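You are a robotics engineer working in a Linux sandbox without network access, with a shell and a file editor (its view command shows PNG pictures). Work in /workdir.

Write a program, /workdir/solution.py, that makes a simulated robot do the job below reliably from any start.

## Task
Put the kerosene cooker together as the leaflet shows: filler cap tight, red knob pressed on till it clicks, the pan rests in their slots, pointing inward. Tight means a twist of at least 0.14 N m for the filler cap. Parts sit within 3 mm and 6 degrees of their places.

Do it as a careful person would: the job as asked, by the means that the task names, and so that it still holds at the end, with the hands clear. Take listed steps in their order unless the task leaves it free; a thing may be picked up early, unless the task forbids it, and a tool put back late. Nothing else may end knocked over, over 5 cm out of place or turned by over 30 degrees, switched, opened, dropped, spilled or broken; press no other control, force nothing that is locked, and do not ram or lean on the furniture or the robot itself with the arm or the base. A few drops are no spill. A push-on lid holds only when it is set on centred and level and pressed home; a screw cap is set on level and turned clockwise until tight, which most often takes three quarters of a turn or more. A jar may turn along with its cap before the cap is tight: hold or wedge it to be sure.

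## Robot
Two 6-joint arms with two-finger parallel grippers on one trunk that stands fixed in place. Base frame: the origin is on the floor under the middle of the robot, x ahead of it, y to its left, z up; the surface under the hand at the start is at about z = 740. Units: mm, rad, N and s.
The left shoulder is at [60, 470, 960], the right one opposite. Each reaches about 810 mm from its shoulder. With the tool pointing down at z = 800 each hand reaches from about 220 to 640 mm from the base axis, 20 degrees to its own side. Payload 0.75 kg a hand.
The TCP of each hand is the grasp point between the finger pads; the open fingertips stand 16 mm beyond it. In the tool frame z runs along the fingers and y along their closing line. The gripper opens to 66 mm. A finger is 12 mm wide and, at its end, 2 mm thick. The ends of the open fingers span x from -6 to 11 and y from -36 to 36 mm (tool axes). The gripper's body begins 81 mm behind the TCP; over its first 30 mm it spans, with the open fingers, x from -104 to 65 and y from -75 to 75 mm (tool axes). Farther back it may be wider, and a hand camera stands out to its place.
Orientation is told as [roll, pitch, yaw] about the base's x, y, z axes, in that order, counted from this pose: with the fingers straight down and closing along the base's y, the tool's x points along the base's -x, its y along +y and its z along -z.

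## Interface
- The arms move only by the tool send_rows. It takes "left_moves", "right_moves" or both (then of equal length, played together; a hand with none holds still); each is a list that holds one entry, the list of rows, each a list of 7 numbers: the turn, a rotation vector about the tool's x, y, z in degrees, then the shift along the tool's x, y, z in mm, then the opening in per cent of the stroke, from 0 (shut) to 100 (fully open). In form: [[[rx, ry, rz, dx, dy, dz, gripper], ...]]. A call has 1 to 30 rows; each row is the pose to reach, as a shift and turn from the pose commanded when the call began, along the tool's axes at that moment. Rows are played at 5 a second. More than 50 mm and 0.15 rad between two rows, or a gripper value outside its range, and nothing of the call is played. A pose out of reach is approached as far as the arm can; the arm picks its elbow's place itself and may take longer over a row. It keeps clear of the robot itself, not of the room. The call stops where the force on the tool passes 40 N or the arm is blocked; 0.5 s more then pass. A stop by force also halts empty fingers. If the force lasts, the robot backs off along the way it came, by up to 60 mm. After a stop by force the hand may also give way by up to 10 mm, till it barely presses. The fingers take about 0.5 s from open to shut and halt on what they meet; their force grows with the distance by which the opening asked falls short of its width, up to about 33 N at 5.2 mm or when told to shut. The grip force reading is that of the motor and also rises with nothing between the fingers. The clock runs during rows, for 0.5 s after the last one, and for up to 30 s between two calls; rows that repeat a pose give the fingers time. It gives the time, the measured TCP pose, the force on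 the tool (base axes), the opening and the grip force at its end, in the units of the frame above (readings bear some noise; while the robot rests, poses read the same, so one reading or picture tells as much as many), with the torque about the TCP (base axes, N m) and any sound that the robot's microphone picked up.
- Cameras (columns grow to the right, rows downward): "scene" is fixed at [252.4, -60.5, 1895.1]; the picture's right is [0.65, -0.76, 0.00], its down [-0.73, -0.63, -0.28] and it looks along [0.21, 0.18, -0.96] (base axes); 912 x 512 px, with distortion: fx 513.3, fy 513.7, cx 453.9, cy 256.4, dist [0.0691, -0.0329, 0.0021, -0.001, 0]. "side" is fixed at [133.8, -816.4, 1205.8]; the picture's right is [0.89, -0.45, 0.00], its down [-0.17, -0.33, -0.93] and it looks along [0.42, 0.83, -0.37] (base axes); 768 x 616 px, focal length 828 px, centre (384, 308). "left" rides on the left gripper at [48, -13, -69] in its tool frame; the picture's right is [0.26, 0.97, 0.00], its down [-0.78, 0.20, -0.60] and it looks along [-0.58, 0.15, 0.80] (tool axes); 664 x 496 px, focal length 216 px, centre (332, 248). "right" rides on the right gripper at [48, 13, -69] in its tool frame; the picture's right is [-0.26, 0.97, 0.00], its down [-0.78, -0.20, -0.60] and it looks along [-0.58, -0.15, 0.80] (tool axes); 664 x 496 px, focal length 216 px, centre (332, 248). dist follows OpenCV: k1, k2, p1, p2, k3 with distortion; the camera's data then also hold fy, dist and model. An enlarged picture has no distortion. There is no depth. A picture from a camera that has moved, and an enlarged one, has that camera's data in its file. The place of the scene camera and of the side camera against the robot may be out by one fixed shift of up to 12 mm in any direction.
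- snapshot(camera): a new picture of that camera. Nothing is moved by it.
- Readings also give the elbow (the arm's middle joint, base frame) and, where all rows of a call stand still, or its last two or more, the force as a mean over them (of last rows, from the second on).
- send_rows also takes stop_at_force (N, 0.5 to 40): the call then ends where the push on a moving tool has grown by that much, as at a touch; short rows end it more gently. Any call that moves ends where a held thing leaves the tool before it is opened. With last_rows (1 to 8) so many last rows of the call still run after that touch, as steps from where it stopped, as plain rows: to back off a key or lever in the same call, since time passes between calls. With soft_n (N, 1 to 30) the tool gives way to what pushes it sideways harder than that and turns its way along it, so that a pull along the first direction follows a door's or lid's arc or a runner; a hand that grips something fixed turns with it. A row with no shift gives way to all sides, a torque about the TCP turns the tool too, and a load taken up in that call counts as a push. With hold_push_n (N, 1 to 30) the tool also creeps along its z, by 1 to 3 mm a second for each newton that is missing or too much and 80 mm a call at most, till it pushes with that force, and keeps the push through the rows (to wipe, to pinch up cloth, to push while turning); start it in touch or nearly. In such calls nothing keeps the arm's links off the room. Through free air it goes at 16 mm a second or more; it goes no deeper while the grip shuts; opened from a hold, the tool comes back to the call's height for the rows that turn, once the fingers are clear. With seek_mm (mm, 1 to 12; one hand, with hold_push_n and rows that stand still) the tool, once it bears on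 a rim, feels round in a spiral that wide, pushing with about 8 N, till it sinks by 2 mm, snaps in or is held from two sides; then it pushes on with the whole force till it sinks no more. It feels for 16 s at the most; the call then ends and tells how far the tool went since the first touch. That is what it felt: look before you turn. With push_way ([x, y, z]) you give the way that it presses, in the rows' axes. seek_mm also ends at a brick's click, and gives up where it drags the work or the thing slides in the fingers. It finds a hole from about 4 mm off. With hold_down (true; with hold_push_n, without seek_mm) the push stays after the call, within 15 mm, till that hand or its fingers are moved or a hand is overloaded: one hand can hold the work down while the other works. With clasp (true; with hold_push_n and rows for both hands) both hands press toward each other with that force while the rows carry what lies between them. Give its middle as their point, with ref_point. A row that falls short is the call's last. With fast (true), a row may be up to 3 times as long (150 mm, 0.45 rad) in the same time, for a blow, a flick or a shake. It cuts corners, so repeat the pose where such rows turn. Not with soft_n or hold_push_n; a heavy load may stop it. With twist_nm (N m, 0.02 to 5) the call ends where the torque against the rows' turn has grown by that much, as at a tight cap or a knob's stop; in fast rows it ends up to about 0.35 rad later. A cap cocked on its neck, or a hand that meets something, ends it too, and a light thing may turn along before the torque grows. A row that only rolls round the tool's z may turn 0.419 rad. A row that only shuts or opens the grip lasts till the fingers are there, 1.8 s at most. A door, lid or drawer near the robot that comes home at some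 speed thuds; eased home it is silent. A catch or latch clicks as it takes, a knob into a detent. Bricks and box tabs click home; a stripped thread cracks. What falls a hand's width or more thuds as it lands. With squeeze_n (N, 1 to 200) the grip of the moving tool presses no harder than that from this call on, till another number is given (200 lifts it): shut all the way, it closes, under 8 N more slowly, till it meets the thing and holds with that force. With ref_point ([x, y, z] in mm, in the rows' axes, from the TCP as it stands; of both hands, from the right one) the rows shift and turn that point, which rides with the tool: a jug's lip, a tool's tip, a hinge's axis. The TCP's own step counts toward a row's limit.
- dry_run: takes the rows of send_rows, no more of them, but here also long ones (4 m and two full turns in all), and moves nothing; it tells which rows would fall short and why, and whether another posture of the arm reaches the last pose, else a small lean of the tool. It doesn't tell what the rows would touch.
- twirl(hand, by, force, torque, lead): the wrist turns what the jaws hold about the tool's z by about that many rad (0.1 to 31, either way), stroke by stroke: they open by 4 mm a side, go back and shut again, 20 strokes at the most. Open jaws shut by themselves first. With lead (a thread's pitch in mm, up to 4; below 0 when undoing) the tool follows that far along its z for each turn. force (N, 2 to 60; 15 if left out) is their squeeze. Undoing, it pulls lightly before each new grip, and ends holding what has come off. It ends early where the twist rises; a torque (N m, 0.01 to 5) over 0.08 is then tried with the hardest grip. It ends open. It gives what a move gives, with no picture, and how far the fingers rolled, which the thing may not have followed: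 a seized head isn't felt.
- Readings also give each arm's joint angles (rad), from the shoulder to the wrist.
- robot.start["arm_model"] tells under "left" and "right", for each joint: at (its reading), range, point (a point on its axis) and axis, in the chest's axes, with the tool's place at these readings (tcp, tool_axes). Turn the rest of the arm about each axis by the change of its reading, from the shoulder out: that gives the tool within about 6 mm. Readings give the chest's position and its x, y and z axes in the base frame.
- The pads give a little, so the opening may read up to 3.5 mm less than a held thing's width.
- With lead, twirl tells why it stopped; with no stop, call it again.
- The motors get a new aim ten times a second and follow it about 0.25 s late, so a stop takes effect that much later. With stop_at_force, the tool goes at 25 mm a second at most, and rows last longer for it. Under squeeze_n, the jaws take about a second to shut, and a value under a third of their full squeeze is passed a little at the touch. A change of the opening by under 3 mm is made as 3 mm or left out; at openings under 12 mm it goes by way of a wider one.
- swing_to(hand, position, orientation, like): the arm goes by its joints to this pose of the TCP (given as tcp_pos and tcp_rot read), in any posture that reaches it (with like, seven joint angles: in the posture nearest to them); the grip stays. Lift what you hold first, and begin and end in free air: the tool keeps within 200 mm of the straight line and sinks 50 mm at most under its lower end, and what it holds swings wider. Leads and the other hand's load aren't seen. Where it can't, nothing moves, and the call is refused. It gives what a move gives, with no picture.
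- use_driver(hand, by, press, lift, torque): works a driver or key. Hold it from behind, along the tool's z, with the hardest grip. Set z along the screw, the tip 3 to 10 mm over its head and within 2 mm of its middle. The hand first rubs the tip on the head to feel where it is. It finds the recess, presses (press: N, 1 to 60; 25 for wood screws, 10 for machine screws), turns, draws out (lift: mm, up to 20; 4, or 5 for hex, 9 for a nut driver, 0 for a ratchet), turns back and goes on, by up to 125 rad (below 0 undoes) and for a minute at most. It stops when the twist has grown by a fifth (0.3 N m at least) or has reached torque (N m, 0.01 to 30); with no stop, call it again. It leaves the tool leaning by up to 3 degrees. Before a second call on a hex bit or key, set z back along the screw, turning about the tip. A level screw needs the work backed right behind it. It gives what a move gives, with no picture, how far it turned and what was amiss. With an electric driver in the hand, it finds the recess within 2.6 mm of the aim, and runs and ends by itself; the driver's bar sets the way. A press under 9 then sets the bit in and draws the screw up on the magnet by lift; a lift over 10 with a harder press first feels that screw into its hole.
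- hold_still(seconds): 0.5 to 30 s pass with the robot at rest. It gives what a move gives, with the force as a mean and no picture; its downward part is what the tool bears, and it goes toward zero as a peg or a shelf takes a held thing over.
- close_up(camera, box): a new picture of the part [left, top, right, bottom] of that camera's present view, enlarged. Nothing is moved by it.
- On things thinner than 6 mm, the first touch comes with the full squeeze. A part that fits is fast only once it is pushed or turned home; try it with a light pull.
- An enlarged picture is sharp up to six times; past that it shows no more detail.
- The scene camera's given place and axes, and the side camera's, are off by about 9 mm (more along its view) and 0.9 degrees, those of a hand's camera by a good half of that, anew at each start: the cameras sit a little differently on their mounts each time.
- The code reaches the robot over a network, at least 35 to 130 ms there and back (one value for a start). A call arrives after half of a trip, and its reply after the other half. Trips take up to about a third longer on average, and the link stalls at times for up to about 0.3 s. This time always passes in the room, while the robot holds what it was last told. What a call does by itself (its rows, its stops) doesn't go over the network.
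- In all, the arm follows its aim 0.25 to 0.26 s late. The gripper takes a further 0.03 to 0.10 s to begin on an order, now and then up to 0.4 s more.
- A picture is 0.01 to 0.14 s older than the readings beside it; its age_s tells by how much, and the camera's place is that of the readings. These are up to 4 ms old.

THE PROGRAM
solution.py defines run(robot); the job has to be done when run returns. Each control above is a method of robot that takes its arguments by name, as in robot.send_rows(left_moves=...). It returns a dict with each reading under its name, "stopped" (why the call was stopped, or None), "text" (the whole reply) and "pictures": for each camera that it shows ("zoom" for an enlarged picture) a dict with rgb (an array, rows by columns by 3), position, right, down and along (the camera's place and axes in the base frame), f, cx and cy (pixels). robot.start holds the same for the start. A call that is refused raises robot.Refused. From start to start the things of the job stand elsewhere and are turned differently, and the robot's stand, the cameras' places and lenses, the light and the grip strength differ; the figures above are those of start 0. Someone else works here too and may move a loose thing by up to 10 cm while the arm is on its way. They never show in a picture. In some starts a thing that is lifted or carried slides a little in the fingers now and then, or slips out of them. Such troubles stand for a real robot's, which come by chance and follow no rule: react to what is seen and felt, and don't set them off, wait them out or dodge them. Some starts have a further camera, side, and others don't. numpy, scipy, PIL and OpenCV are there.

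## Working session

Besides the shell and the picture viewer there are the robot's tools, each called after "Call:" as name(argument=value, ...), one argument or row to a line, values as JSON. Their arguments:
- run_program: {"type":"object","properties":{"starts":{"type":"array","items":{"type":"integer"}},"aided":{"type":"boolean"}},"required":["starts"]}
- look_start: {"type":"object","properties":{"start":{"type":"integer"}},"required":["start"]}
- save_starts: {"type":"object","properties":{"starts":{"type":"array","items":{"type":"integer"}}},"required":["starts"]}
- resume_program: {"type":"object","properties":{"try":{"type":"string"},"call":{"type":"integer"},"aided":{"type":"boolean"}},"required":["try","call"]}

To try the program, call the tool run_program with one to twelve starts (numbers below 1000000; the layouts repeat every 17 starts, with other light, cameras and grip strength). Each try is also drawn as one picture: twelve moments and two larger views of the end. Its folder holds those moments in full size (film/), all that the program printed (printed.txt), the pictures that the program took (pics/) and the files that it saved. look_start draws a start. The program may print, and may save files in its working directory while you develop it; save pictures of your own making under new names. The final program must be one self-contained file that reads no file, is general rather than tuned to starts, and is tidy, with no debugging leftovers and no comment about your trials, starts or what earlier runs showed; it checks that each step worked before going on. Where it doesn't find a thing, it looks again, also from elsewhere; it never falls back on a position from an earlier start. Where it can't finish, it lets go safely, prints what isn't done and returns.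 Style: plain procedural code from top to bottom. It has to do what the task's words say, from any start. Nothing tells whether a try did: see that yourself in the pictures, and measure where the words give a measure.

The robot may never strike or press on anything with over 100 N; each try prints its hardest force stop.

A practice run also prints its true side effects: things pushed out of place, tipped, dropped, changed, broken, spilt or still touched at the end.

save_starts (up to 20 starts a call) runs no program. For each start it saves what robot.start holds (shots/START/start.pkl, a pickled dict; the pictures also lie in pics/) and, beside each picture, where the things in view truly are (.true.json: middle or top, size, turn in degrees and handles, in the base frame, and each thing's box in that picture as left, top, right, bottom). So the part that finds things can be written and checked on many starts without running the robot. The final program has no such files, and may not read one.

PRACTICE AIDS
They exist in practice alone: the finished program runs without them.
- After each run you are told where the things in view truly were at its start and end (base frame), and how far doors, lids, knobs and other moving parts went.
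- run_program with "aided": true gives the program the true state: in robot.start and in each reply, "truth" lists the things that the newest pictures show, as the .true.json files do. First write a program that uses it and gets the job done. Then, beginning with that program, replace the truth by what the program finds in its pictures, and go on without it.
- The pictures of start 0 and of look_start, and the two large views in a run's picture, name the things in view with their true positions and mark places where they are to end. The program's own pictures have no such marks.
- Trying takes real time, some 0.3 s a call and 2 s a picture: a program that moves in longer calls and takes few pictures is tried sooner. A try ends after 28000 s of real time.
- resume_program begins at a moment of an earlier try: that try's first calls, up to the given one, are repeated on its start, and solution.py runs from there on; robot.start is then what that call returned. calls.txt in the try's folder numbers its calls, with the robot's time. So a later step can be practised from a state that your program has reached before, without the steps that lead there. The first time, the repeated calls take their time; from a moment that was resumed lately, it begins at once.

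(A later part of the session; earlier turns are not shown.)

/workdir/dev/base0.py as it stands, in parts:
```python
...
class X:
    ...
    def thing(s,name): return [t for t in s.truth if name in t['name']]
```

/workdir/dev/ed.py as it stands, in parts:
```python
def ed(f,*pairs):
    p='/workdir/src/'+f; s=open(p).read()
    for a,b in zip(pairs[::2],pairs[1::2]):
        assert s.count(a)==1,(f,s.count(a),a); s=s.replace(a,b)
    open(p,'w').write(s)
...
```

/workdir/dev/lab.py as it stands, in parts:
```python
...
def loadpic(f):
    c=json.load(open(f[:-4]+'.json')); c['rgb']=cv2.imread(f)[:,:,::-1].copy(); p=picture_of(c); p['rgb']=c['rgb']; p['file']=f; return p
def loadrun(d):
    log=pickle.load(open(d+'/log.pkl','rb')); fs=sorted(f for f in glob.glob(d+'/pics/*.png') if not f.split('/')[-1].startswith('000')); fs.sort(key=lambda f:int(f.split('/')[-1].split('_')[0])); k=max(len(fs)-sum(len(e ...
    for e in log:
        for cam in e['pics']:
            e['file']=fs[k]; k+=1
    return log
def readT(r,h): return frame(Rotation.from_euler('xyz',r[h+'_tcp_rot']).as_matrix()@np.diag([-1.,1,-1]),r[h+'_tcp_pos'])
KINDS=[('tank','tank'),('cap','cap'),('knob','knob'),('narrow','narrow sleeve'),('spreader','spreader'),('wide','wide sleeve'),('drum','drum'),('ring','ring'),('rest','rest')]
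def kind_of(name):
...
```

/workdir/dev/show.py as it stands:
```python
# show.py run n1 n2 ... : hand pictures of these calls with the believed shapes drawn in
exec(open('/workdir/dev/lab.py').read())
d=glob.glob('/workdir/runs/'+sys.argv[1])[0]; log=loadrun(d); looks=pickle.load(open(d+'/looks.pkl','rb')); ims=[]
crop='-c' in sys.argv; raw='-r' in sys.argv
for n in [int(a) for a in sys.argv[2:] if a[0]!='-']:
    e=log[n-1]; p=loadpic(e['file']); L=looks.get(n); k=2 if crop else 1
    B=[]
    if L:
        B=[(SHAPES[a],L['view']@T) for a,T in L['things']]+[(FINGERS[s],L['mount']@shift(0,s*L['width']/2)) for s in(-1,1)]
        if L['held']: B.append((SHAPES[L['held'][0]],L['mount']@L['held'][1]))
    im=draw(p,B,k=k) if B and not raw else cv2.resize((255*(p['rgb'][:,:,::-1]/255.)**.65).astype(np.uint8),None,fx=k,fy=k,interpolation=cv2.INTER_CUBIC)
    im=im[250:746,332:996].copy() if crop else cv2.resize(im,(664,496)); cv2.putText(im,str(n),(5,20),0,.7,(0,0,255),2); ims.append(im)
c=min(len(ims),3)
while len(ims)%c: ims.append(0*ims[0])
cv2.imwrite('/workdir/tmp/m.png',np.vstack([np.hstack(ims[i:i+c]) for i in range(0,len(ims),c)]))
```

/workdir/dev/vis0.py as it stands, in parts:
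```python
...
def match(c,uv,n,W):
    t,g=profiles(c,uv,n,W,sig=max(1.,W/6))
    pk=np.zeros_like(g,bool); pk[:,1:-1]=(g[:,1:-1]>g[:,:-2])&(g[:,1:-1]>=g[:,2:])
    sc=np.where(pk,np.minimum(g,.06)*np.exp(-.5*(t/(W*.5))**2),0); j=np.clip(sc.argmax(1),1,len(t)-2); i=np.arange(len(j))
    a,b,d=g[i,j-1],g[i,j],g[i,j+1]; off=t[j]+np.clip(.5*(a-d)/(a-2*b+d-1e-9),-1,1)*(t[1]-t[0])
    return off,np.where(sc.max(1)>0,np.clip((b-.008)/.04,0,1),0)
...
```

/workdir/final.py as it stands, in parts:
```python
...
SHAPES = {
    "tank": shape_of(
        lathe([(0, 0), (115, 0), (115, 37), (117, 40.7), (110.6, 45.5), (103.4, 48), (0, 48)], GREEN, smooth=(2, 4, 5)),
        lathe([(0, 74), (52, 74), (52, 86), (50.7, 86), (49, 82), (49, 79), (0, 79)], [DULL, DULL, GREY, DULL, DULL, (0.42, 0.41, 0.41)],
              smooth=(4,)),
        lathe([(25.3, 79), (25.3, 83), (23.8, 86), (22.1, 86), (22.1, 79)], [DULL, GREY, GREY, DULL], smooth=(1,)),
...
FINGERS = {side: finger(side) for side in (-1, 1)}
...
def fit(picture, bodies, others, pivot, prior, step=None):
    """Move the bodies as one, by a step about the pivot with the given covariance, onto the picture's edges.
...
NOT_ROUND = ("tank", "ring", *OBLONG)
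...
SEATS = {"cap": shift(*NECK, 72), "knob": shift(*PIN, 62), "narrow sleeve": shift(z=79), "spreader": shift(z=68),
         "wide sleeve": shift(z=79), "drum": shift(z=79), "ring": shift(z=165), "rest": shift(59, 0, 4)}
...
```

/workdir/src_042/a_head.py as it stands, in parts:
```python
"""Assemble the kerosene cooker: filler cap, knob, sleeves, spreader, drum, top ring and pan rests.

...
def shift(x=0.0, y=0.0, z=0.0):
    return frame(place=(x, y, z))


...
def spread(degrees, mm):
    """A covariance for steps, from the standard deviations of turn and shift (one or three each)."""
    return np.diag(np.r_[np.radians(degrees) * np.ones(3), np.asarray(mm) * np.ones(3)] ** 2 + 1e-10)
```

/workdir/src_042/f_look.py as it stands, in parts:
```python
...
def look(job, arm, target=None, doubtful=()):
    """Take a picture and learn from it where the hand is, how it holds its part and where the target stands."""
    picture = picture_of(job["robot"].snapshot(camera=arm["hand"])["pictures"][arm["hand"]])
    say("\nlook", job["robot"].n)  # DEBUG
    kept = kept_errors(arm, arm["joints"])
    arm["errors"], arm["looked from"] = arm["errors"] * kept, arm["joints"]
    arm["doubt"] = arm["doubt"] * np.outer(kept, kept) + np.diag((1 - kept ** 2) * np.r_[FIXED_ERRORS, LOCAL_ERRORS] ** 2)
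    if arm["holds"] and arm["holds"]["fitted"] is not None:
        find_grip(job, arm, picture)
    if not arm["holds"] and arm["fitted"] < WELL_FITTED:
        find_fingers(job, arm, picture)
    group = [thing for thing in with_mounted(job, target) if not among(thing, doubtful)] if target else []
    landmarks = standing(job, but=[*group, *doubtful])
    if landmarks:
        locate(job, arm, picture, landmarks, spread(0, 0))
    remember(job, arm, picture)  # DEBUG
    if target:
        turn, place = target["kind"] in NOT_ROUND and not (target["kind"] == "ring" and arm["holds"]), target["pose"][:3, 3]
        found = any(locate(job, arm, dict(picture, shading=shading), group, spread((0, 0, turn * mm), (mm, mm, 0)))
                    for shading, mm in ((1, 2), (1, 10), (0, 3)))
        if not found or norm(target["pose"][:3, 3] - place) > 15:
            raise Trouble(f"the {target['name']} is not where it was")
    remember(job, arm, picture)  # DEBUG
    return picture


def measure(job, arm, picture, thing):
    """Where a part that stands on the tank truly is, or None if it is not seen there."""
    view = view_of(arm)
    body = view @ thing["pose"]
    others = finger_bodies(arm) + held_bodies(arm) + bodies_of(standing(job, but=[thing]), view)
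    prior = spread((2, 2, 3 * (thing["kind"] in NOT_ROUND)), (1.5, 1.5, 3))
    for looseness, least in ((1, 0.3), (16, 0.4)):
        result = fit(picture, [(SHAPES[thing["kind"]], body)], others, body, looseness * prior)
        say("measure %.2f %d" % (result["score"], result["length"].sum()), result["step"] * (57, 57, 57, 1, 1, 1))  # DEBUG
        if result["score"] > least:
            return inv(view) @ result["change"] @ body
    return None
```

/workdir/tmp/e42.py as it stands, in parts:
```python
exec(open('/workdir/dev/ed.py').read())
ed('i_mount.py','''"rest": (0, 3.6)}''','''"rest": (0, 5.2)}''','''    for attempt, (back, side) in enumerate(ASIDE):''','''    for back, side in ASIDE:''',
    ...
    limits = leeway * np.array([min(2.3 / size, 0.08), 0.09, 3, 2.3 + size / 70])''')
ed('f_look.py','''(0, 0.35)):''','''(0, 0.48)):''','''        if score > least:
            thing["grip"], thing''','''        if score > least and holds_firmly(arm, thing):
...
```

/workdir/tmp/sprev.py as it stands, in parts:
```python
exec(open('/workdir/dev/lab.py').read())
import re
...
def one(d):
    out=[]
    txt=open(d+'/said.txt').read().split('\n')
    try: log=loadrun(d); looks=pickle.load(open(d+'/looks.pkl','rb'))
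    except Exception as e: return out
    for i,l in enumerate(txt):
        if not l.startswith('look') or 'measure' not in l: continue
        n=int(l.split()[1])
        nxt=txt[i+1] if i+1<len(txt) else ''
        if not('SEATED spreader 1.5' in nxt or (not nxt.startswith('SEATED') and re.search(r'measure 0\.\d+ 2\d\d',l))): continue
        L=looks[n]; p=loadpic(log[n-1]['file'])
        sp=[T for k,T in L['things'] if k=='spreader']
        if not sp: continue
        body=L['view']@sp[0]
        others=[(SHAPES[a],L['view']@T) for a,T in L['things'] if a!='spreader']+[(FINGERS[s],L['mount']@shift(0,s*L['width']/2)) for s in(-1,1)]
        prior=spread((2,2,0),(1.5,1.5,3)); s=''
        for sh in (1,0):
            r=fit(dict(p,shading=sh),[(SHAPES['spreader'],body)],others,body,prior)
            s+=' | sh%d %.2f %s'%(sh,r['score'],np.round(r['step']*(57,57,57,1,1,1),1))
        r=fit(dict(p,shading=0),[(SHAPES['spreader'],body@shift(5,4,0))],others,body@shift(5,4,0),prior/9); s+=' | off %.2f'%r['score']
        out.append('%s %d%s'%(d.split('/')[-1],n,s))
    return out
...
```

```bash
cd /workdir; sed -n 1,89p src/a_head.py; cat > tmp/absent.py <<'E'
exec(open('/workdir/dev/lab.py').read())
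import re,collections
from multiprocessing import Pool
def one(d):
    out=[]
    txt=open(d+'/said.txt').read().split('\n')
    log=loadrun(d); looks=pickle.load(open(d+'/looks.pkl','rb'))
    order=['cap','knob','narrow sleeve','spreader','wide sleeve','drum','ring','rest']
    for i,l in enumerate(txt):
        if not l.startswith('look') or 'measure' not in l: continue
        n=int(l.split()[1]); nxt=txt[i+1]
        m=re.match(r'SEATED (.*?)( \d)? 1 ',nxt)
        if not m or m.group(1)=='rest': continue
        k=order[order.index(m.group(1))+1]
        L=looks[n]; p=loadpic(log[n-1]['file'])
        tank=[T for a,T in L['things'] if a=='tank'][0]
        if k=='rest':
            ring=[T for a,T in L['things'] if a=='ring'][0]; seats=[ring@s for s in REST_SEATS] if 'REST_SEATS' in globals() else []
        else: seats=[tank@SEATS[k]]
        for s in seats:
            body=L['view']@s
            others=[(SHAPES[a],L['view']@T) for a,T in L['things'] if a!=k]+[(FINGERS[s],L['mount']@shift(0,s*L['width']/2)) for s in(-1,1)]
            prior=spread((2,2,3*(k in NOT_ROUND)),(1.5,1.5,3))
            r=fit(dict(p,shading=0),[(SHAPES[k],body)],others,body,prior)
            r1=fit(p,[(SHAPES[k],body)],others,body,prior)
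            if r['length'].sum()>30: out.append((k,r['score'],r1['score']))
    return out
with Pool(2) as P: R=sum(P.map(one,[os.path.dirname(f) for f in glob.glob('/workdir/runs/04[36]_start*/said.txt')]),[])
D=collections.defaultdict(list)
for k,a,b in R: D[k].append((a,b))
for k,v in D.items(): v=np.array(v); print(k,len(v),np.sort(v[:,0])[-4:],np.sort(v[:,1])[-4:])
E
python3 tmp/absent.py
```

```text
"""Assemble the kerosene cooker: filler cap, knob, sleeves, spreader, drum, top ring and pan rests.

Every thing is known by its shape. Fitting those shapes to the scene camera's picture gives a map of the
table; fitting them to a hand camera's picture tells where that hand truly is and how it holds a part.
Lengths are in mm, angles in rad unless a name says degrees, poses are 4 x 4 matrices.
"""
from heapq import heappop, heappush

import cv2
import numpy as np
from numpy.linalg import inv, norm
from scipy.ndimage import gaussian_filter1d
from scipy.spatial import ConvexHull
from scipy.spatial.transform import Rotation

TABLE = 740.0
UP = np.array([0.0, 0.0, 1.0])
HANDS = ("left", "right")
RANDOM = np.random.default_rng(0)


# ---------------------------------------------------------------- poses

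def rotation(vector):
    return Rotation.from_rotvec(vector).as_matrix()


def frame(turn=np.eye(3), place=(0, 0, 0)):
    pose = np.eye(4)
    pose[:3, :3], pose[:3, 3] = turn, place
    return pose


def shift(x=0.0, y=0.0, z=0.0):
    return frame(place=(x, y, z))


def spin(angle, axis=UP):
    return frame(rotation(angle * np.asarray(axis, float)))


def pose_of(step):
    """The pose, or stack of poses, for steps of six numbers: rotation vector, then shift."""
    step = np.asarray(step, float)
    pose = np.zeros(step.shape[:-1] + (4, 4))
    pose[..., :3, :3], pose[..., :3, 3], pose[..., 3, 3] = rotation(step[..., :3]), step[..., 3:], 1
    return pose


def step_of(pose):
    return np.r_[Rotation.from_matrix(pose[:3, :3]).as_rotvec(), pose[:3, 3]]


def moved(pose, points):
    return np.asarray(points, float) @ pose[:3, :3].T + pose[:3, 3]


def carry_of(pose):
    """The matrix that tells a step along this pose's axes as a step along the axes that the pose is told in."""
    carry = np.kron(np.eye(2), pose[:3, :3])
    carry[3:, :3] = np.cross(pose[:3, 3], pose[:3, :3].T).T
    return carry


def unit(vectors):
    return vectors / (norm(vectors, axis=-1, keepdims=True) + 1e-12)


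def heading(pose):
    return np.arctan2(pose[1, 0], pose[0, 0])


def lean(pose):
    return np.arccos(np.clip(pose[2, 2], -1, 1))


def wrapped(angle, period=2 * np.pi):
    return (angle + period / 2) % period - period / 2


def on_table(x, y, yaw=0.0):
    return shift(x, y, TABLE) @ spin(yaw)


def spread(degrees, mm):
    """A covariance for steps, from the standard deviations of turn and shift (one or three each)."""
    return np.diag(np.r_[np.radians(degrees) * np.ones(3), np.asarray(mm) * np.ones(3)] ** 2 + 1e-10)


wide sleeve 25 [0.42 0.43 0.48 0.6 ] [0.29 0.3  0.31 0.35]
drum 25 [0.37 0.38 0.39 0.42] [0.22 0.24 0.26 0.29]
ring 26 [0.33 0.33 0.33 0.35] [0.15 0.16 0.18 0.19]
narrow sleeve 14 [0.42 0.6  0.63 0.65] [0.4  0.45 0.5  0.52]
knob 2 [0.14 0.21] [0.01 0.02]
spreader 1 [0.52] [0.16]
```

```bash
cd /workdir; python3 - <<'E'
exec(open('/workdir/dev/ed.py').read())
ed('f_look.py','''    for looseness, least in ((1, 0.3), (16, 0.4)):
        result = fit(picture, [(SHAPES[thing["kind"]], body)], others, body, looseness * prior)''','''    for shading, looseness, least in ((1, 1, 0.3), (0, 1, 0.8), (1, 16, 0.4)):
        result = fit(dict(picture, shading=shading), [(SHAPES[thing["kind"]], body)], others, body, looseness * prior)''')
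E
dev/v.sh 046_start132 760 990 260; cat tmp/tr.py; python3 tmp/tr.py 046_start132 ring,tank 762 790 800 805 811 861 912 960
```

```text
look 762 | ring 4 0.60 282 [0 0.1 0.2 0.1 1.6 0.4] | tank 7 0.52 2025 [0 0 -0.2 0 -3. 0.5] | 
CHECKPOINT 762 | 
drag total 0.6 0 | 
==== mount ring left 1.1 tilt 0 | 
look 766 | tank 10 0.00 0 [0 0 0 0 0 0] | ring 1 0.77 3216 [0.5 0 -0.3 0.9 -1. -0.3] | 
look 768 | tank 10 0.00 0 [0 0 0 0 0 0] | ring 1 0.73 3185 [0.2 -0.1 0.4 -0.2 0.1 0.7] | miss [1.3 2.2 0.3] 0.6 | 
look 772 | tank 10 0.00 0 [0 0 0 0 0 0] | ring 1 0.74 3172 [0 0.1 0 0 -0.2 -0.6] | miss [-0.1 1.2 1.1] 0.2 | width 47.6 | 
look 775 | grip 0.70 0.70 [0.1 -0.2 0.1 -0.3 0.3 0.3] | tank 10 0.00 0 [0 0 0 0 0 0] | 
look 777 | grip 0.75 0.75 [0 0 0 0 0 0] | tank 10 0.00 0 [0 0 0 0 0 0] | slid -1.3 | 
look 779 | grip 0.71 0.71 [0 0 0 0 0 0] | tank 10 1.00 51 [0.1 0 0 0.2 -0.6 -0.4] | slid -1.3 | 
look 781 | grip 0.76 0.76 [0.1 0 0 0 0 0 ] | rest 1 3 0.80 209 [0 0 0 0.8 0.4 0.4] | tank 7 0.43 1345 [-0.1 0 -1.5 4. -3.8 -0.6] | 
look 786 | grip 0.76 0.76 [0 0 0 0 0 0] | rest 1 3 0.81 236 [0 -0.1 0.2 -0.1 0.3 0.1] | tank 7 0.42 1416 [0.2 0.1 0.3 0.4 1.7 -0.9] | miss [1.2 1.5 2.6] 0.6 | 
look 790 | grip 0.78 0.79 [0 0 0 0 0 0] | rest 1 3 0.80 242 [0 -0.1 0 0.3 0.3 0.1] | tank 7 0.41 1441 [-0.1 0 -4.9 5.1 -1.8 0.6] | miss [-1.4 -0.8 -1.2] 5.0 | 
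look 792 | grip 0.73 0.73 [0 0 0 0 0 0] | rest 1 3 0.82 246 [0 0 0 0.2 0.5 0 ] | tank 7 0.53 1349 [-0.1 0.1 1.9 -2.8 -0.9 0.4] | miss [0 -0.1 0.9] 1.6 | ..c [-0.9 0.1 -3.8] 4.3 | 
look 807 | grip 0.75 0.74 [0.3 -0.3 0.1 0.1 0 -0.1] | rest 1 3 0.78 257 [0 -0.1 0.1 -0.1 0.5 0 ] | tank 7 0.42 1280 [0 0.1 0.2 -0.5 -1. 0.4] | 
above 4.8 [([354.0, 157.0, 918.0], -16.0, 1, [906.0, 929.0])] | 
look 811 | rest 1 3 0.74 294 [0 0.1 0 0.3 0.4 0.1] | tank 7 0.44 1600 [0 0.1 -0.6 0.8 -0.6 0.3] | measure 0.74 3037 [-0.3 -0.5 -0.1 -1.4 0.1 1.8] | 
SEATED ring 1 [-0.3 -0.5 -0.1 -1.4 0.1 1.8] | 
CHECKPOINT 811 | 
look 814 | tank 10 0.56 322 [-0.2 -0.3 0 -1.2 0.4 -0.4] | 
look 817 | tank 10 0.67 140 [0 0.1 0 0.2 -0.2 0 ] | 
INSPECT rest 1 rest 0.83 [0 0 60 -0.4 0.3 -0.9] lean 0 [('rest', 10, 178), ('rest', 11, 175), ('rest', 0, 171), ('rest', 1, 168)] | 
==== mount rest 1 left 2.2 tilt 0 | 
look 820 | tank 10 0.00 0 [0 0 0 0 0 0] | rest 1 1 0.70 348 [0 0 -0.4 -1. 2.1 0.2] | 
look 822 | tank 10 0.00 0 [0 0 0 0 0 0] | rest 1 1 0.61 404 [-0.1 -0.1 -0.2 0 -0.1 0.2] | miss [-1.2 1. -0.8] 0.1 | 
look 824 | tank 10 0.00 0 [0 0 0 0 0 0] | rest 1 1 0.65 450 [0 0 0.9 -0.2 0.3 0.2] | miss [-0.2 0.4 -1.1] 1.2 | width 9.2 | 
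look 827 | grip 0.89 0.90 [0.1 -0.1 0.8 -0.1 0.2 0.1] | tank 10 0.00 0 [0 0 0 0 0 0] | 
look 829 | grip 0.93 0.93 [0 0 0 0 0 0] | tank 10 0.00 0 [-0.5 0.1 -0.1 1.2 1.7 1. ] | slid 0.1 | 
look 831 | grip 0.94 0.94 [0 0 0 0 0 0] | tank 10 0.94 196 [-0.4 0.1 -0.1 1.1 0.8 -0.2] | slid 0.1 | 
look 833 | grip 0.97 0.96 [0.5 0.2 -0.4 0.1 0 -0.1] | tank 9 0.39 667 [0 -0.1 0.3 1.2 0.8 1.3] | ring 1 0.79 1305 [-0.2 -0.2 -0.4 -0.7 -0.3 -0.3] | 
look 838 | grip 0.95 0.93 [0.2 0.1 0.1 0 -0.1 0 ] | tank 9 0.34 602 [0 0 0.1 0.8 -0.2 0.6] | ring 1 0.78 1198 [-0.1 0 -0.3 -1. 0.1 -0.9] | miss [1.3 -1.5 1.3] 0.5 | 
look 841 | grip 0.94 0.94 [0.1 0.2 0 0.1 0 0 ] | tank 9 0.35 624 [-0.1 0 0 0.9 0.6 0 ] | ring 1 0.77 1253 [0 0.1 0 -0.8 -0.6 0.1] | miss [0.9 -0.9 0.4] 0.4 | ..c [0.3 0 0.2] 2.0 | 
look 857 | grip 0.88 0.88 [-0.3 -0.2 0.1 -0.1 0.1 0 ] | tank 9 0.33 635 [0 0 0 0.1 0.3 -0.2] | ring 1 0.75 1234 [0 0.1 -0.1 -0.4 -0.2 0 ] | 
above -0.3 [] | 
look 861 | tank 9 0.34 1319 [-0.2 0 -0.1 0 1.2 -0.1] | ring 1 0.75 2362 [0 0 0 0.5 -1.5 -0.2] | measure 0.87 350 [0.7 0.1 0.2 0.4 0.3 0.1] | 
SEATED rest 1 1 [0.7 0.1 0.2 0.4 0.3 0.1] | 
CHECKPOINT 861 | 
look 864 | tank 10 0.34 1017 [0 -0.2 -0.7 -2. 6.8 -0.8] | 
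look 867 | tank 10 0.22 248 [-0.1 0 0 -0.1 0.6 0.3] | 
INSPECT rest 2 rest 0.63 [0 0 -28.6 4.5 -0.5 -0.2] lean 0 [('rest', 1, 113), ('rest', 11, 101), ('rest', 0, 96), ('rest', 6, 36)] | 
==== mount rest 2 left 2.1 tilt 0 | 
look 870 | tank 10 0.46 184 [0 0.1 0.3 1.6 0.2 0.5] | rest 2 1 0.59 340 [0 0 0.2 -0.7 -0.5 0.7] | 
look 872 | tank 10 0.49 84 [0.1 0 0.1 0.3 -0.3 -0.2] | rest 2 1 0.57 396 [0.3 0 0.7 -0.9 0.9 2.1] | miss [1.1 1.6 -1.5] 0.7 | 
look 875 | tank 10 0.00 0 [0 0 0 0 0 0] | rest 2 1 0.64 449 [0 0 0.3 -0.1 -0.1 0 ] | miss [0.3 1.2 0.2] 0.3 | width 9.2 | 
look 878 | grip 0.86 0.83 [0.7 0.5 0.2 0.1 0.1 -0.3] | tank 10 0.19 96 [-0.2 0 0 0.1 1. 0.7] | 
look 880 | grip 0.85 0.84 [-0.1 0 0 0 0 0 ] | tank 10 0.25 406 [0.2 -0.4 -0.5 -4.1 0.2 -1.2] | slid -1.3 | 
look 882 | grip 0.87 0.85 [0 0 0 0 0 0] | tank 10 0.27 1030 [0.2 -0.2 -0.5 -3.9 0.7 -1.1] | slid -1.3 | 
look 884 | grip 0.76 0.88 [0.6 0.2 -0.4 0.4 -0.3 -1.4] | tank 8 0.46 704 [0.3 -0.8 -0.1 -4. -0.3 -0.6] | ring 2 0.68 1312 [0.1 0 0 0.5 2.9 0.8] | 
look 889 | grip 0.87 0.89 [-0.2 0 0.1 0 0.1 0 ] | tank 8 0.43 708 [0.1 0 0 -0.7 0.1 0.3] | ring 2 0.61 1299 [0 -0.1 -0.1 0.3 0 -0.1] | miss [-0.5 -0.5 2. ] 0.5 | ..c [-0.2 0.3 -0.8] 9.2 | 
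look 908 | grip 0.88 0.91 [-0.3 -0.3 0.1 -0.1 0.1 0.1] | tank 8 0.47 786 [0.2 0 0 -0.2 -0.1 -0.1] | ring 2 0.65 1227 [0 0 0.1 -0.1 -0.1 -0.4] | 
above 0.2 [] | 
look 912 | tank 8 0.48 1390 [-0.1 0 0 -0.2 0.3 0.5] | ring 2 0.69 2368 [0 -0.2 -0.1 0.3 0.2 -0.6] | measure 0.90 338 [0.4 0.4 -0.2 0.1 0 -0.5] | 
SEATED rest 2 1 [0.4 0.4 -0.2 0.1 0 -0.5] | 
CHECKPOINT 912 | 
look 916 | tank 10 0.00 0 [0 0 0 0 0 0] | 
look 919 | tank 10 0.00 0 [0 0 0 0 0 0] | 
INSPECT rest 3 rest 0.82 [0 0 30.8 -1.5 -3.6 -0.6] lean 0 [('rest', 11, 240), ('rest', 0, 238), ('rest', 1, 236), ('rest', 10, 232)] | 
==== mount rest 3 left 8.6 tilt 32 | 
look 922 | tank 10 0.00 0 [0 0 0 0 0 0] | rest 3 1 0.74 336 [-0.3 -0.1 0.4 -2. 0.2 -0.8] | 
look 924 | tank 10 0.00 0 [0 0 0 0 0 0] | rest 3 1 0.91 435 [0.1 -0.1 -0.7 -0.2 0.7 -0.1] | miss [0.4 -0.5 2.3] 0.6 | 
look 926 | tank 10 0.00 0 [0 0 0 0 0 0] | rest 3 1 0.73 446 [-0.2 -0.1 0 -0.3 0.4 -0.1] | miss [-0.6 -0.1 0.8] 0.3 | width 9.2 | 
look 929 | grip 0.85 0.86 [-0.2 0.2 -1.2 1.5 0.2 -0.6] | tank 10 0.00 0 [0 0 0 0 0 0] | 
look 931 | grip 0.82 0.82 [0 0.1 0 0 0 0 ] | tank 10 0.00 0 [0 0 0 0 0 0] | slid -1.6 | 
look 933 | grip 0.81 0.81 [0 0.1 0 0 0 0 ] | tank 10 0.00 0 [0 0 0 0 0 0] | slid -1.6 | 
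look 935 | grip 0.77 0.81 [0 -0.1 0.3 0.3 0 0 ] | tank 7 0.39 974 [0 -0.1 0 -0.3 0.4 1.2] | ring 3 0.65 3076 [0.1 -0.2 0.2 0.2 0.9 -0.9] | 
look 937 | grip 0.65 0.76 [0.5 -1.3 1. 0 -0.3 -0.4] | tank 7 0.56 1366 [0 0 0 0.5 0 0 ] | ring 3 0.63 3267 [0.1 0 -0.1 -0.4 0.2 -0.8] | miss [0.5 0.3 -0.1] 1.8 | ..c [0.3 0 -0.6] 5.5 | 
look 959 | grip 0.82 0.81 [0.2 0 -0.1 0 0 -0.1] | tank 7 0.53 1528 [0 0 0 0.1 0.3 0.4] | ring 3 0.67 2983 [0.1 0.1 -0.1 -0.3 0 -0.9] | 
above 0.4 [] | 
look 963 | tank 7 0.48 1456 [0 0 0 0.2 0 0.4] | ring 3 0.65 3747 [-0.1 0 0.2 0.6 -0.2 -0.5] | measure 0.90 352 [-0.5 -0.2 0.2 -0.6 -0.3 -0.1] | 
SEATED rest 3 1 [-0.5 -0.2 0.2 -0.6 -0.3 -0.1] | 
look 966 | tank 7 0.43 1248 [0 0.1 0.8 -1. 1. 0.9] | measure 0.71 3092 [-0.2 0.4 0.8 0.8 0.6 0.5] | 
SEATED ring 1.5 [-0.2 0.4 0.8 0.8 0.6 0.5] | 
look 969 | tank 7 0.45 1083 [-0.1 0.1 0 -0.2 0.2 0 ] | ring 3 0.73 2361 [0 0 -0.3 -0.1 -1.2 -0.1] | measure 0.83 248 [0.5 0 -0.2 0.1 -0.3 -0.1] | 
SEATED rest 1 1.5 [0.5 0 -0.2 0.1 -0.3 -0.1] | 
look 972 | tank 7 0.46 1247 [-0.1 -0.1 0.1 -1.2 0.2 -0.3] | ring 3 0.77 3848 [0 0.1 -0.1 1.3 0.1 -0.2] | measure 0.90 194 [0.7 -0.1 -0.3 0.3 0 0.2] | 
SEATED rest 2 1.5 [0.7 -0.1 -0.3 0.3 0 0.2] | 
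look 975 | tank 7 0.45 1337 [0 0 0 -0.1 -0.4 0.2] | ring 3 0.76 3509 [0 0 0.3 -0.2 0.5 -0.7] | measure 0.89 190 [-0.5 0.4 -0.2 0 -0.2 -0.7] | 
SEATED rest 3 1.5 [-0.5 0.4 -0.2 0 -0.2 -0.7] | 
import pickle,sys
L=pickle.load(open('/workdir/runs/'+sys.argv[1]+'/log.pkl','rb')); words=sys.argv[2].split(',')
for n in map(int,sys.argv[3:]):
    out=[]
    for w in words:
        t=[e for e in L[:n] if any(w in x['name'] for x in e['reply'].get('truth') or [])]
        if t: out+=[(t[-1]['n'],w,[round(v) for v in x['centre']],x['yaw'],x['tilt']) for x in t[-1]['reply']['truth'] if w in x['name']]
    print(n,out)
762 [(762, 'ring', [560, 487, 749], 88.0, 0), (762, 'tank', [369, 153, 829], -21.0, 0)]
790 [(790, 'ring', [355, 158, 936], -19.0, 0), (790, 'tank', [369, 153, 829], -21.0, 0)]
800 [(800, 'ring', [354, 157, 920], -16.0, 0), (800, 'tank', [369, 153, 829], -21.0, 0)]
805 [(805, 'ring', [354, 157, 918], -16.0, 1), (805, 'tank', [369, 153, 829], -21.0, 0)]
811 [(811, 'ring', [355, 157, 914], -16.0, 0), (811, 'tank', [369, 153, 829], -21.0, 0)]
861 [(861, 'ring', [355, 157, 914], -16.0, 0), (861, 'tank', [369, 153, 829], -21.0, 0)]
912 [(912, 'ring', [355, 157, 914], -16.0, 0), (912, 'tank', [369, 153, 829], -21.0, 0)]
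960 [(960, 'ring', [355, 157, 914], -16.0, 0), (960, 'tank', [369, 153, 828], -21.0, 0)]
```

```bash
cd /workdir; python3 dev/show.py 046_start132 781 786 790 792 811 966; cat > tmp/ringyaw.py <<'E'
import pickle,glob,sys
o=[]
for f in sorted(glob.glob('/workdir/runs/04[0-9]_start*/log.pkl')):
    L=pickle.load(open(f,'rb')); r=t=None
    for e in L:
        for x in e['reply'].get('truth') or []:
            if 'ring' in x['name']: r=x
            if 'tank' in x['name']: t=x
    if r and t and r['centre'][2]>900: o.append((round((r['yaw']-t['yaw']+60)%120-60),f.split('/')[-2]))
print(sorted(o))
E
python3 tmp/ringyaw.py
```

```text
[(-2, '040_start86'), (-1, '041_start101'), (-1, '041_start96'), (-1, '042_start109'), (-1, '042_start115'), (-1, '042_start118'), (-1, '043_start108'), (-1, '043_start129'), (-1, '043_start130'), (-1, '046_start135'), (-1, '046_start137'), (-1, '046_start139'), (-1, '046_start142'), (0, '040_start87'), (0, '040_start88'), (0, '040_start91'), (0, '040_start92'), (0, '040_start93'), (0, '040_start94'), (0, '041_start102'), (0, '041_start105'), (0, '041_start106'), (0, '041_start98'), (0, '041_start99'), (0, '042_start108'), (0, '042_start110'), (0, '042_start111'), (0, '042_start113'), (0, '042_start114'), (0, '042_start117'), (0, '042_start119'), (0, '043_start120'), (0, '043_start122'), (0, '043_start123'), (0, '043_start126'), (0, '043_start128'), (0, '045_start203'), (0, '045_start207'), (0, '045_start208'), (0, '046_start134'), (0, '046_start136'), (0, '046_start138'), (0, '046_start140'), (0, '046_start141'), (1, '040_start85'), (1, '040_start89'), (1, '040_start90'), (1, '040_start95'), (1, '041_start100'), (1, '041_start103'), (1, '041_start104'), (1, '041_start107'), (1, '041_start97'), (1, '042_start112'), (1, '042_start116'), (1, '043_start121'),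 (1, '043_start125'), (1, '043_start127'), (1, '045_start212'), (1, '046_start131'), (1, '046_start133'), (2, '040_start83'), (2, '043_start124'), (5, '046_start132')]
```

View /workdir/tmp/m.png

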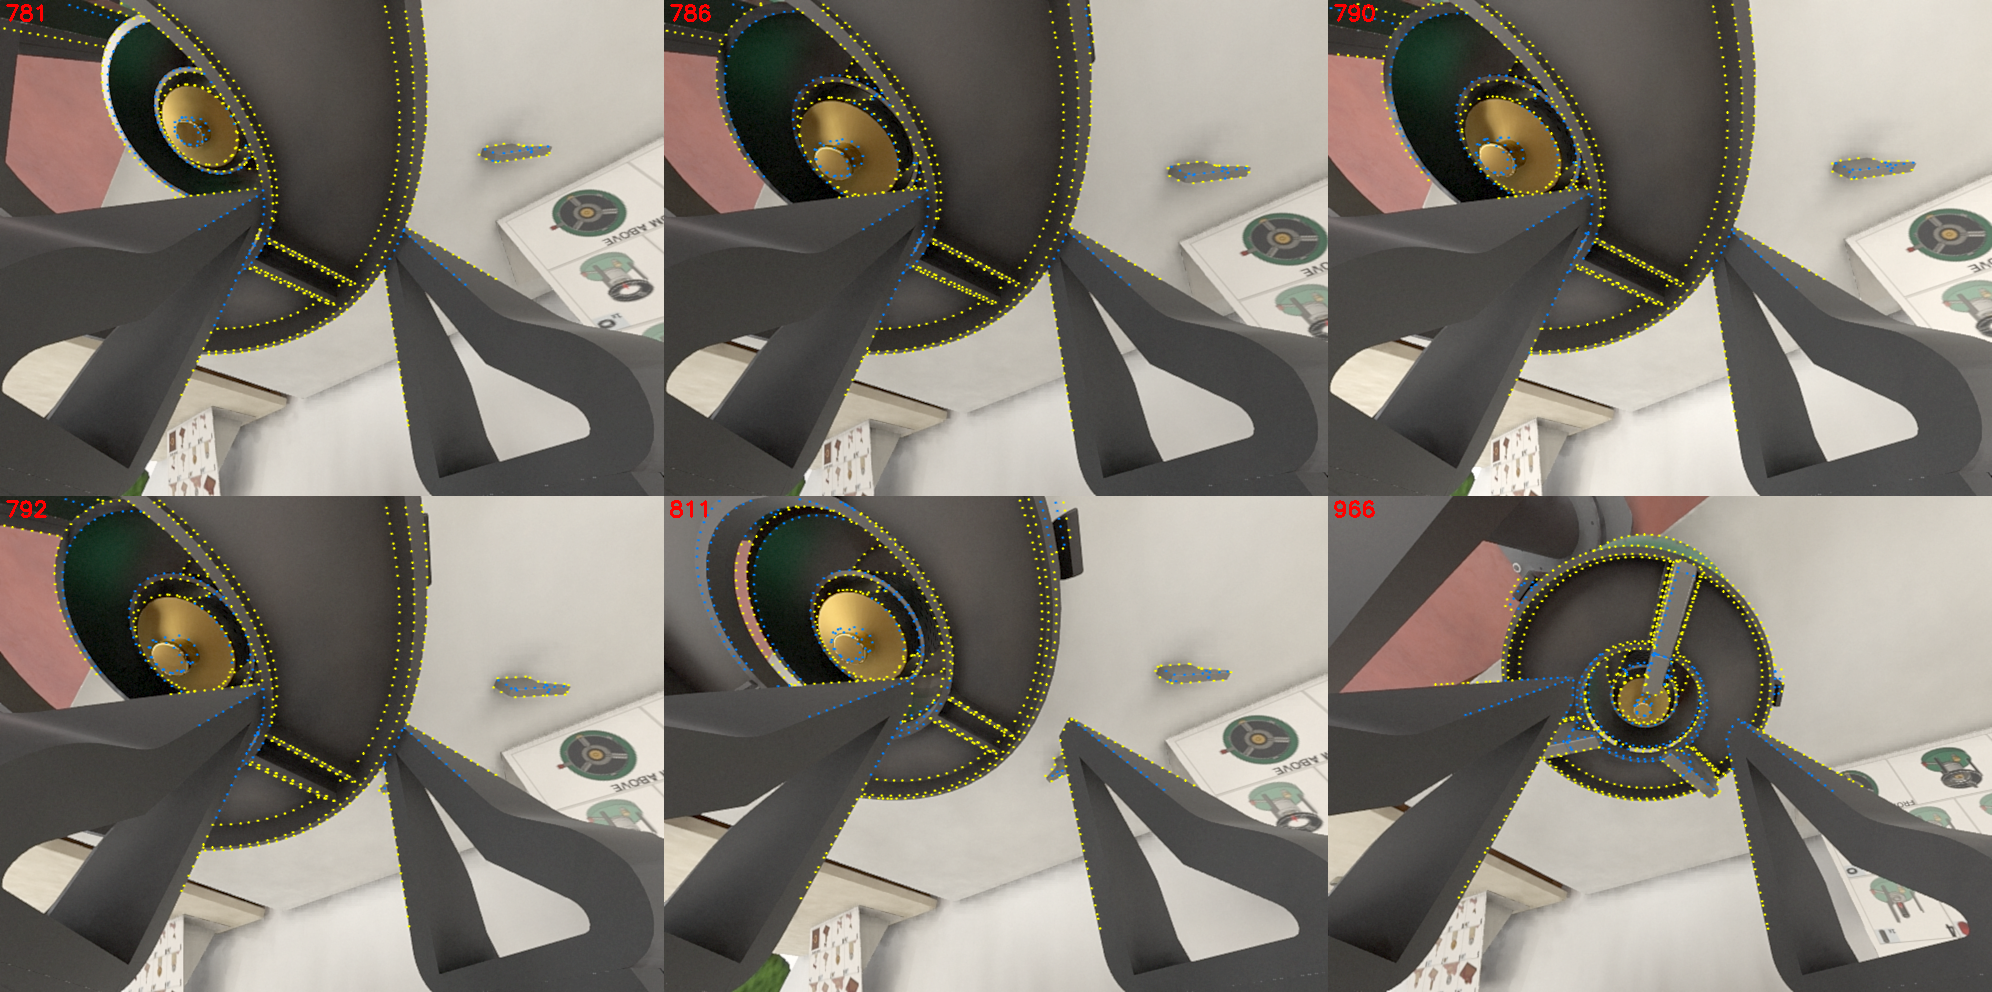

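```bash
cd /workdir; python3 - <<'E'
exec(open('/workdir/dev/ed.py').read())
ed('f_look.py','''        turn, place = target["kind"] in NOT_ROUND and not (target["kind"] == "ring" and arm["holds"]), target["pose"][:3, 3]
''','''        blinkered = arm["holds"] and "ring" in (target["kind"], arm["holds"]["kind"])
        turn, place = target["kind"] in NOT_ROUND and not blinkered, target["pose"][:3, 3]
''')
E
dev/b.sh 7; sed -n 1,240p src/e_map.py
```

```text
# ---------------------------------------------------------------- the map
# A thing has a name, a kind and a pose; while it is in doubt how it lies, it may be any of a list of kinds.
# A mounted one has a seat on the tank, a held one a grip in the tool.

PARTS = ("cap", "knob", "narrow sleeve", "spreader", "wide sleeve", "drum", "ring", "rest 1", "rest 2", "rest 3")
FOOTPRINTS = {**{kind: norm(shape["corners"][:, :2], axis=1).max() for kind, shape in SHAPES.items()}, "tank": 117}
OBLONG = ("rest", *[kind for kind in FALLEN if "upturned" not in kind])
NOT_ROUND = ("tank", "ring", *OBLONG)
ALL_TURNS = np.radians(np.arange(-180, 180, 4))


def new_thing(name):
    kind = name.rstrip(" 123")
    return {"name": name, "upright": kind, "kind": kind, "may be": [kind], "in doubt": kind == "rest",
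            "pose": None, "seat": None, "grip": None, "done": False, "toll": 3.0 if name == "ring" else 1.2, "patience": 32}


def suspect(thing):
    """Allow that a part has fallen over."""
    thing["may be"], thing["in doubt"] = [kind for kind in SHAPES if kind.endswith(thing["upright"])], True


def among(thing, things):
    return any(thing is other for other in things)


def standing(job, but=()):
    """The things that are on the map and in no hand."""
    return [thing for thing in job["things"].values() if thing["pose"] is not None and thing["grip"] is None and not among(thing, but)]


def with_mounted(job, thing):
    """A thing and what it bears: the tank all that is mounted, the ring its rests."""
    return [thing] + [other for other in job["things"].values()
                      if other["seat"] is not None and (thing["kind"] == "tank" or bearer_of(job, other) is thing)]


def bearer_of(job, thing):
    return job["things"]["ring" if thing["upright"] == "rest" else "tank"]


def model_of(job, thing):
    """The bodies of a thing and of what is mounted on it, in its own frame."""
    return [(SHAPES[other["kind"]], np.eye(4) if other is thing else other["seat"]) for other in with_mounted(job, thing)]


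def bodies_of(things, view):
    return [(SHAPES[thing["kind"]], view @ thing["pose"]) for thing in things]


def put(job, thing, pose):
    """Enter a thing's pose in the map; what it bears goes with it."""
    tank, change = job["things"]["tank"], None if thing["pose"] is None else pose @ inv(thing["pose"])
    for other in with_mounted(job, thing):
        other["pose"] = pose if other is thing else pose @ other["seat"] if thing is tank else change @ other["pose"]
        if other["seat"] is not None:
            other["seat"] = inv(tank["pose"]) @ other["pose"]


def table_grid():
    return np.stack(np.meshgrid(np.arange(200, 860, 4.0), np.arange(-650, 650, 4.0), TABLE), -1)[:, :, 0]


def enlarged_picture(job, camera, view=None):
    """The table as a camera sees it, three times as large, put together from close-ups of equal brightness."""
    whole = job["robot"].snapshot(camera=camera)["pictures"][camera]
    size, plain = np.array(whole["rgb"].shape[1::-1]), picture_of(whole)
    view = inv(plain["pose"]) if view is None else view
    spots = pixels(plain, moved(view, table_grid()[::4, ::4].reshape(-1, 3)))
    canvas = np.zeros((*(3 * size[::-1]), 3), np.float32)
    for cell in np.ndindex(3, 3):
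        left, top, right, bottom = box = [int(value) for edge in (0.01, 0.35) for value in (0.32 * np.array(cell) + edge) * size]
        if ((spots > box[:2]) & (spots < box[2:])).all(1).sum() > 40:
            tile = job["robot"].close_up(camera=camera, box=box)["pictures"]["zoom"]
            gain = np.percentile(whole["rgb"][top:bottom, left:right], 70) / np.percentile(tile["rgb"], 70)
            scale = 3 * plain["f"] / tile["f"]
            offset = 3 * plain["centre"] - 0.5 - scale * (np.array([tile["cx"], tile["cy"]]) - 0.5)
            cv2.warpAffine(np.float32(gain * tile["rgb"]), np.c_[np.eye(2) * scale, offset], canvas.shape[1::-1], canvas,
                           cv2.INTER_LINEAR, cv2.BORDER_TRANSPARENT)
    picture = picture_of(dict(whole, rgb=canvas, f=3 * plain["f"], cx=3 * whole["cx"], cy=3 * whole["cy"]))
    spots = pixels(picture, moved(view, table_grid()[40:-40, 15:-40]))
    white = np.percentile(sample(picture, spots, 2)[in_view(picture, spots)], 60, axis=0)
    return dict(picture, view=view, fingers=[], white=white, edges=sharp_edges(picture))


def find_top(job, picture):
    """Note the outline of the table top."""
    grid = table_grid()
    light = sample(picture, pixels(picture, moved(picture["view"], grid)), 2)
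    _, labels, stats, _ = cv2.connectedComponentsWithStats((norm(light - picture["white"], axis=2) < 0.5).astype(np.uint8))
    job["top"] = ConvexHull(grid[labels == 1 + stats[1:, 4].argmax(), :2]).equations


def inside_top(job, places):
    """How far places lie inside the table's outline."""
    return -(places[..., :2] @ job["top"][:, :2].T + job["top"][:, 2]).max(-1)


def off_leaflet(x, y, z):
    """How far points are from the room at the back of the table in which the leaflet stands."""
    return np.maximum(np.maximum(685 + 0.4 * (z - TABLE) - x, -80 - y), z - 1010)


def busy_places(job, picture, kind):
    """Places on the table, 4 mm apart, where there is room for this kind of thing and more than the bare top shows."""
    grid = table_grid()
    probes = moved(picture["view"], grid + (70 * (kind == "ring"), 0, 0.8 * SHAPES[kind]["middle"][2]))
    spots = pixels(picture, probes)
    busy = (norm(sample(picture, spots, 2) - picture["white"], axis=2) > 0.6).astype(np.uint8)
    busy = (cv2.dilate(busy, np.ones((3, 3))) > 0) & in_view(picture, spots, 30) & (off_leaflet(*grid.T).T > -25)
    for other in standing(job):
        busy &= norm(grid[..., :2] - other["pose"][:2, 3], axis=2) > FOOTPRINTS[other["kind"]]
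    hidden = np.isfinite(cast(picture["fingers"] + bodies_of(standing(job), picture["view"]), unit(probes[busy]))[0])
    return grid[busy][~hidden & (inside_top(job, grid[busy]) > 0), :2]


def without_known(job, picture):
    """The picture, less the sharp edges of the things on the map."""
    free = np.ones(picture["edges"].shape[1:], np.uint8)
    for shape, pose in bodies_of(standing(job), picture["view"]):
        points = moved(pose, shape["corners"])
        if points[:, 2].min() > 10:
            cv2.fillConvexPoly(free, cv2.convexHull(np.int32(pixels(picture, points) / 2)), 0)
    return dict(picture, edges=picture["edges"] * cv2.erode(free, np.ones((7, 7))))


def candidates(picture, model, stances, places, count):
    """The best few poses for a model, tried at every place in every stance."""
    found, cells, view = [], np.unique(places // 120, axis=0, return_inverse=True)[1].ravel(), picture["view"]
    for cell in np.unique(cells):
        here = places[cells == cell]
        middle = here.mean(0)
        changes = np.tile(np.eye(4), (len(here), 1, 1))
        changes[:, :3, 3] = (here - middle) @ view[:3, :2].T
        for stance in stances:
            bodies = placed(model, view @ on_table(*middle) @ stance)
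            rates = rate_colours(picture, colour_marks(picture, bodies, [], 120), changes, 1)
            if rates.max() > 0.35:
                rates = rates * (0.1 + rate_outlines(picture, edge_marks(picture, bodies[:1], [], 80), changes))
                found += [(rates[i], on_table(*here[i]) @ stance) for i in np.argsort(-rates)[:3]]
    best = []
    for _, pose in sorted(found, key=lambda item: -item[0]):
        if len(best) < count and all(norm(other[:3, 3] - pose[:3, 3]) > 18 for other in best):
            if VERB: print('   cand %.2f' % _, pose[:2, 3], np.degrees(heading(pose)).round())  # DEBUG
            best.append(pose)
    return best


def best_turn(picture, model, pose, angles=ALL_TURNS):
    """Of these turns about its own axis, the one at which a model with a round outline fits best."""
    body = picture["view"] @ pose
    body = fit(picture, placed(model, body), [], body, spread(0, (4, 4, 6)))["change"] @ body
    rates = [rate_poses(picture, edge_marks(picture, placed(model, body @ spin(a)), [], 400), np.eye(4)[None], 2)[0] for a in angles]
    return on_table(*(inv(picture["view"]) @ body)[:2, 3], angles[np.argmax(rates)])


def judge(job, picture, model, pose, prior):
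    """Fit a model from this pose, with and without regard to light and dark; gives how sure its place is, and the fitted pose."""
    view, still, tried = picture["view"], np.eye(4)[None], []
    others, pivot = picture["fingers"] + bodies_of(standing(job), view), view @ shift(*moved(pose, model[0][0]["middle"]))
    for shading in (1, 0):
        result = fit(dict(picture, shading=shading), placed(model, view @ pose), others, pivot, prior)
        bodies = placed(model, result["change"] @ view @ pose)
        colours = rate_colours(picture, colour_marks(picture, bodies, others, 600), still, 1)[0]
        edges = rate_outlines(picture, edge_marks(picture, bodies, others, 200), still)[0]
        tried.append((np.sqrt(colours * result["score"]) * edges ** 2 * min(result["length"].sum() / 60, 1), inv(view) @ bodies[0][1]))
    return max(tried, key=lambda item: item[0])


def find_tank(job, picture, last_seen=None):
    """Find the tank; as it stands upright on the table, it also tells the camera's height and tilt."""
    tank = job["things"]["tank"]
    model, angles = model_of(job, tank), ALL_TURNS if last_seen is None else heading(last_seen) + ALL_TURNS / 4
    poses = [best_turn(picture, model, pose, angles) for pose in candidates(picture, model, [np.eye(4)], busy_places(job, picture, "tank"), 2)]
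    tried = [judge(job, picture, model, pose, spread((1, 1, 5), (3, 3, 10))) for pose in poses + [last_seen] if pose is not None]
    score, pose = max(tried, key=lambda item: item[0], default=(0, None))
    say("\ntank %.2f" % score)  # DEBUG
    if score > 0.2:
        put(job, tank, on_table(*pose[:2, 3], heading(pose)))
        picture["view"] = picture["view"] @ pose @ inv(tank["pose"])


def offers_for(job, picture, kind):
    """Poses on the table at which this kind of part may be, each with how sure it is."""
    model = [(SHAPES[kind], np.eye(4))]
    stances = [spin(angle) for angle in np.radians(np.arange(0, 360, 15 if kind in OBLONG else 360))]
    poses = candidates(picture, model, stances, busy_places(job, picture, kind), {"ring": 1, "rest": 6}.get(kind, 3))
    if kind == "ring":
        poses = [best_turn(picture, model, pose) for pose in poses]
    if kind == "rest":
        poses += [pose @ spin(np.pi) for pose in poses]
    return [(*judge(job, picture, model, pose, spread((0, 0, 6 * (kind in NOT_ROUND)), (3, 3, 0))), kind) for pose in poses]


def find_fallen_ring(job, picture):
    """A ring that has fallen may lie on or lean against other things: try all slants along the ray through the largest dark patch."""
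    ring, grid, view = job["things"]["ring"], table_grid(), picture["view"]
    tints = sample(picture, pixels(picture, moved(view, grid)), 1) - picture["white"]
    dark = (tints.mean(-1) < -0.75) & (tints.std(-1) < 0.13) & (inside_top(job, grid) > 0) & (off_leaflet(*grid.T).T > 0)
    place = grid.reshape(-1, 3)[cv2.blur(np.float32(dark), (40, 40)).argmax()]
    ray = inv(view)[:3, 3] - place
    poses = [shift(*(place + ray * height / ray[2])) @ spin(tilt, (np.cos(way), np.sin(way), 0))
             for tilt, height in ((0.25, 40), (0.25, 150), (0.7, 70), (1.1, 90)) for way in np.radians(range(0, 360, 45))]
    score, pose = 0, None
    for prior in (spread((12, 12, 35), (18, 18, 25)), spread((4, 4, 12), (5, 5, 12))):
        score, pose = max((judge(job, picture, model_of(job, ring), pose, prior) for pose in poses), key=lambda item: item[0])
        say("fallen ring %.2f" % score, pose[:3, 3].round(), "%.0f" % np.degrees(lean(pose)))  # DEBUG
        poses = [pose @ spin(angle) for angle in np.radians(range(0, 120, 20))]
    if score > 0.3:
        ring["pose"] = pose


def missing_parts(job):
    return [thing for thing in job["things"].values()
            if thing["kind"] != "tank" and thing["pose"] is None and thing["seat"] is None and thing["grip"] is None]


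def find_parts(job, picture, kinds, least):
    """Give each missing part of these kinds the surest pose that no other thing takes up."""
    kinds = sorted({kind for thing in missing_parts(job) for kind in thing["may be"]} & set(kinds))
    offers = [offer for kind in kinds for offer in offers_for(job, without_known(job, picture), kind)]
    for score, pose, kind in sorted(offers, key=lambda offer: -offer[0]):
        thing = next((thing for thing in missing_parts(job) if kind in thing["may be"]), None)
        free = all(norm(other["pose"][:2, 3] - pose[:2, 3]) > max(FOOTPRINTS[other["kind"]], FOOTPRINTS[kind]) for other in standing(job))
        if free and not thing and score > 0.15: say("spare", kind, "%.2f" % score, pose[:2, 3].round())  # DEBUG
        if score > least + 0.15 * any(norm(place - pose[:2, 3]) < 15 for place in job["false finds"]) and thing and free:
            say(kind, "%.2f" % score, pose[:2, 3].round())  # DEBUG
            thing["kind"], thing["pose"] = kind, pose


def find_missing(job, picture, tank_last_seen=None):
    """Search a picture for what is not on the map, first for the things that are hardest to mistake."""
    if job["things"]["tank"]["pose"] is None:
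        find_tank(job, picture, tank_last_seen)
    for kinds, least in ((["ring"], 0.2), ([kind for kind in SHAPES if "rest" not in kind], 0.3), (SHAPES, 0.25)):
        find_parts(job, picture, kinds, least)
```

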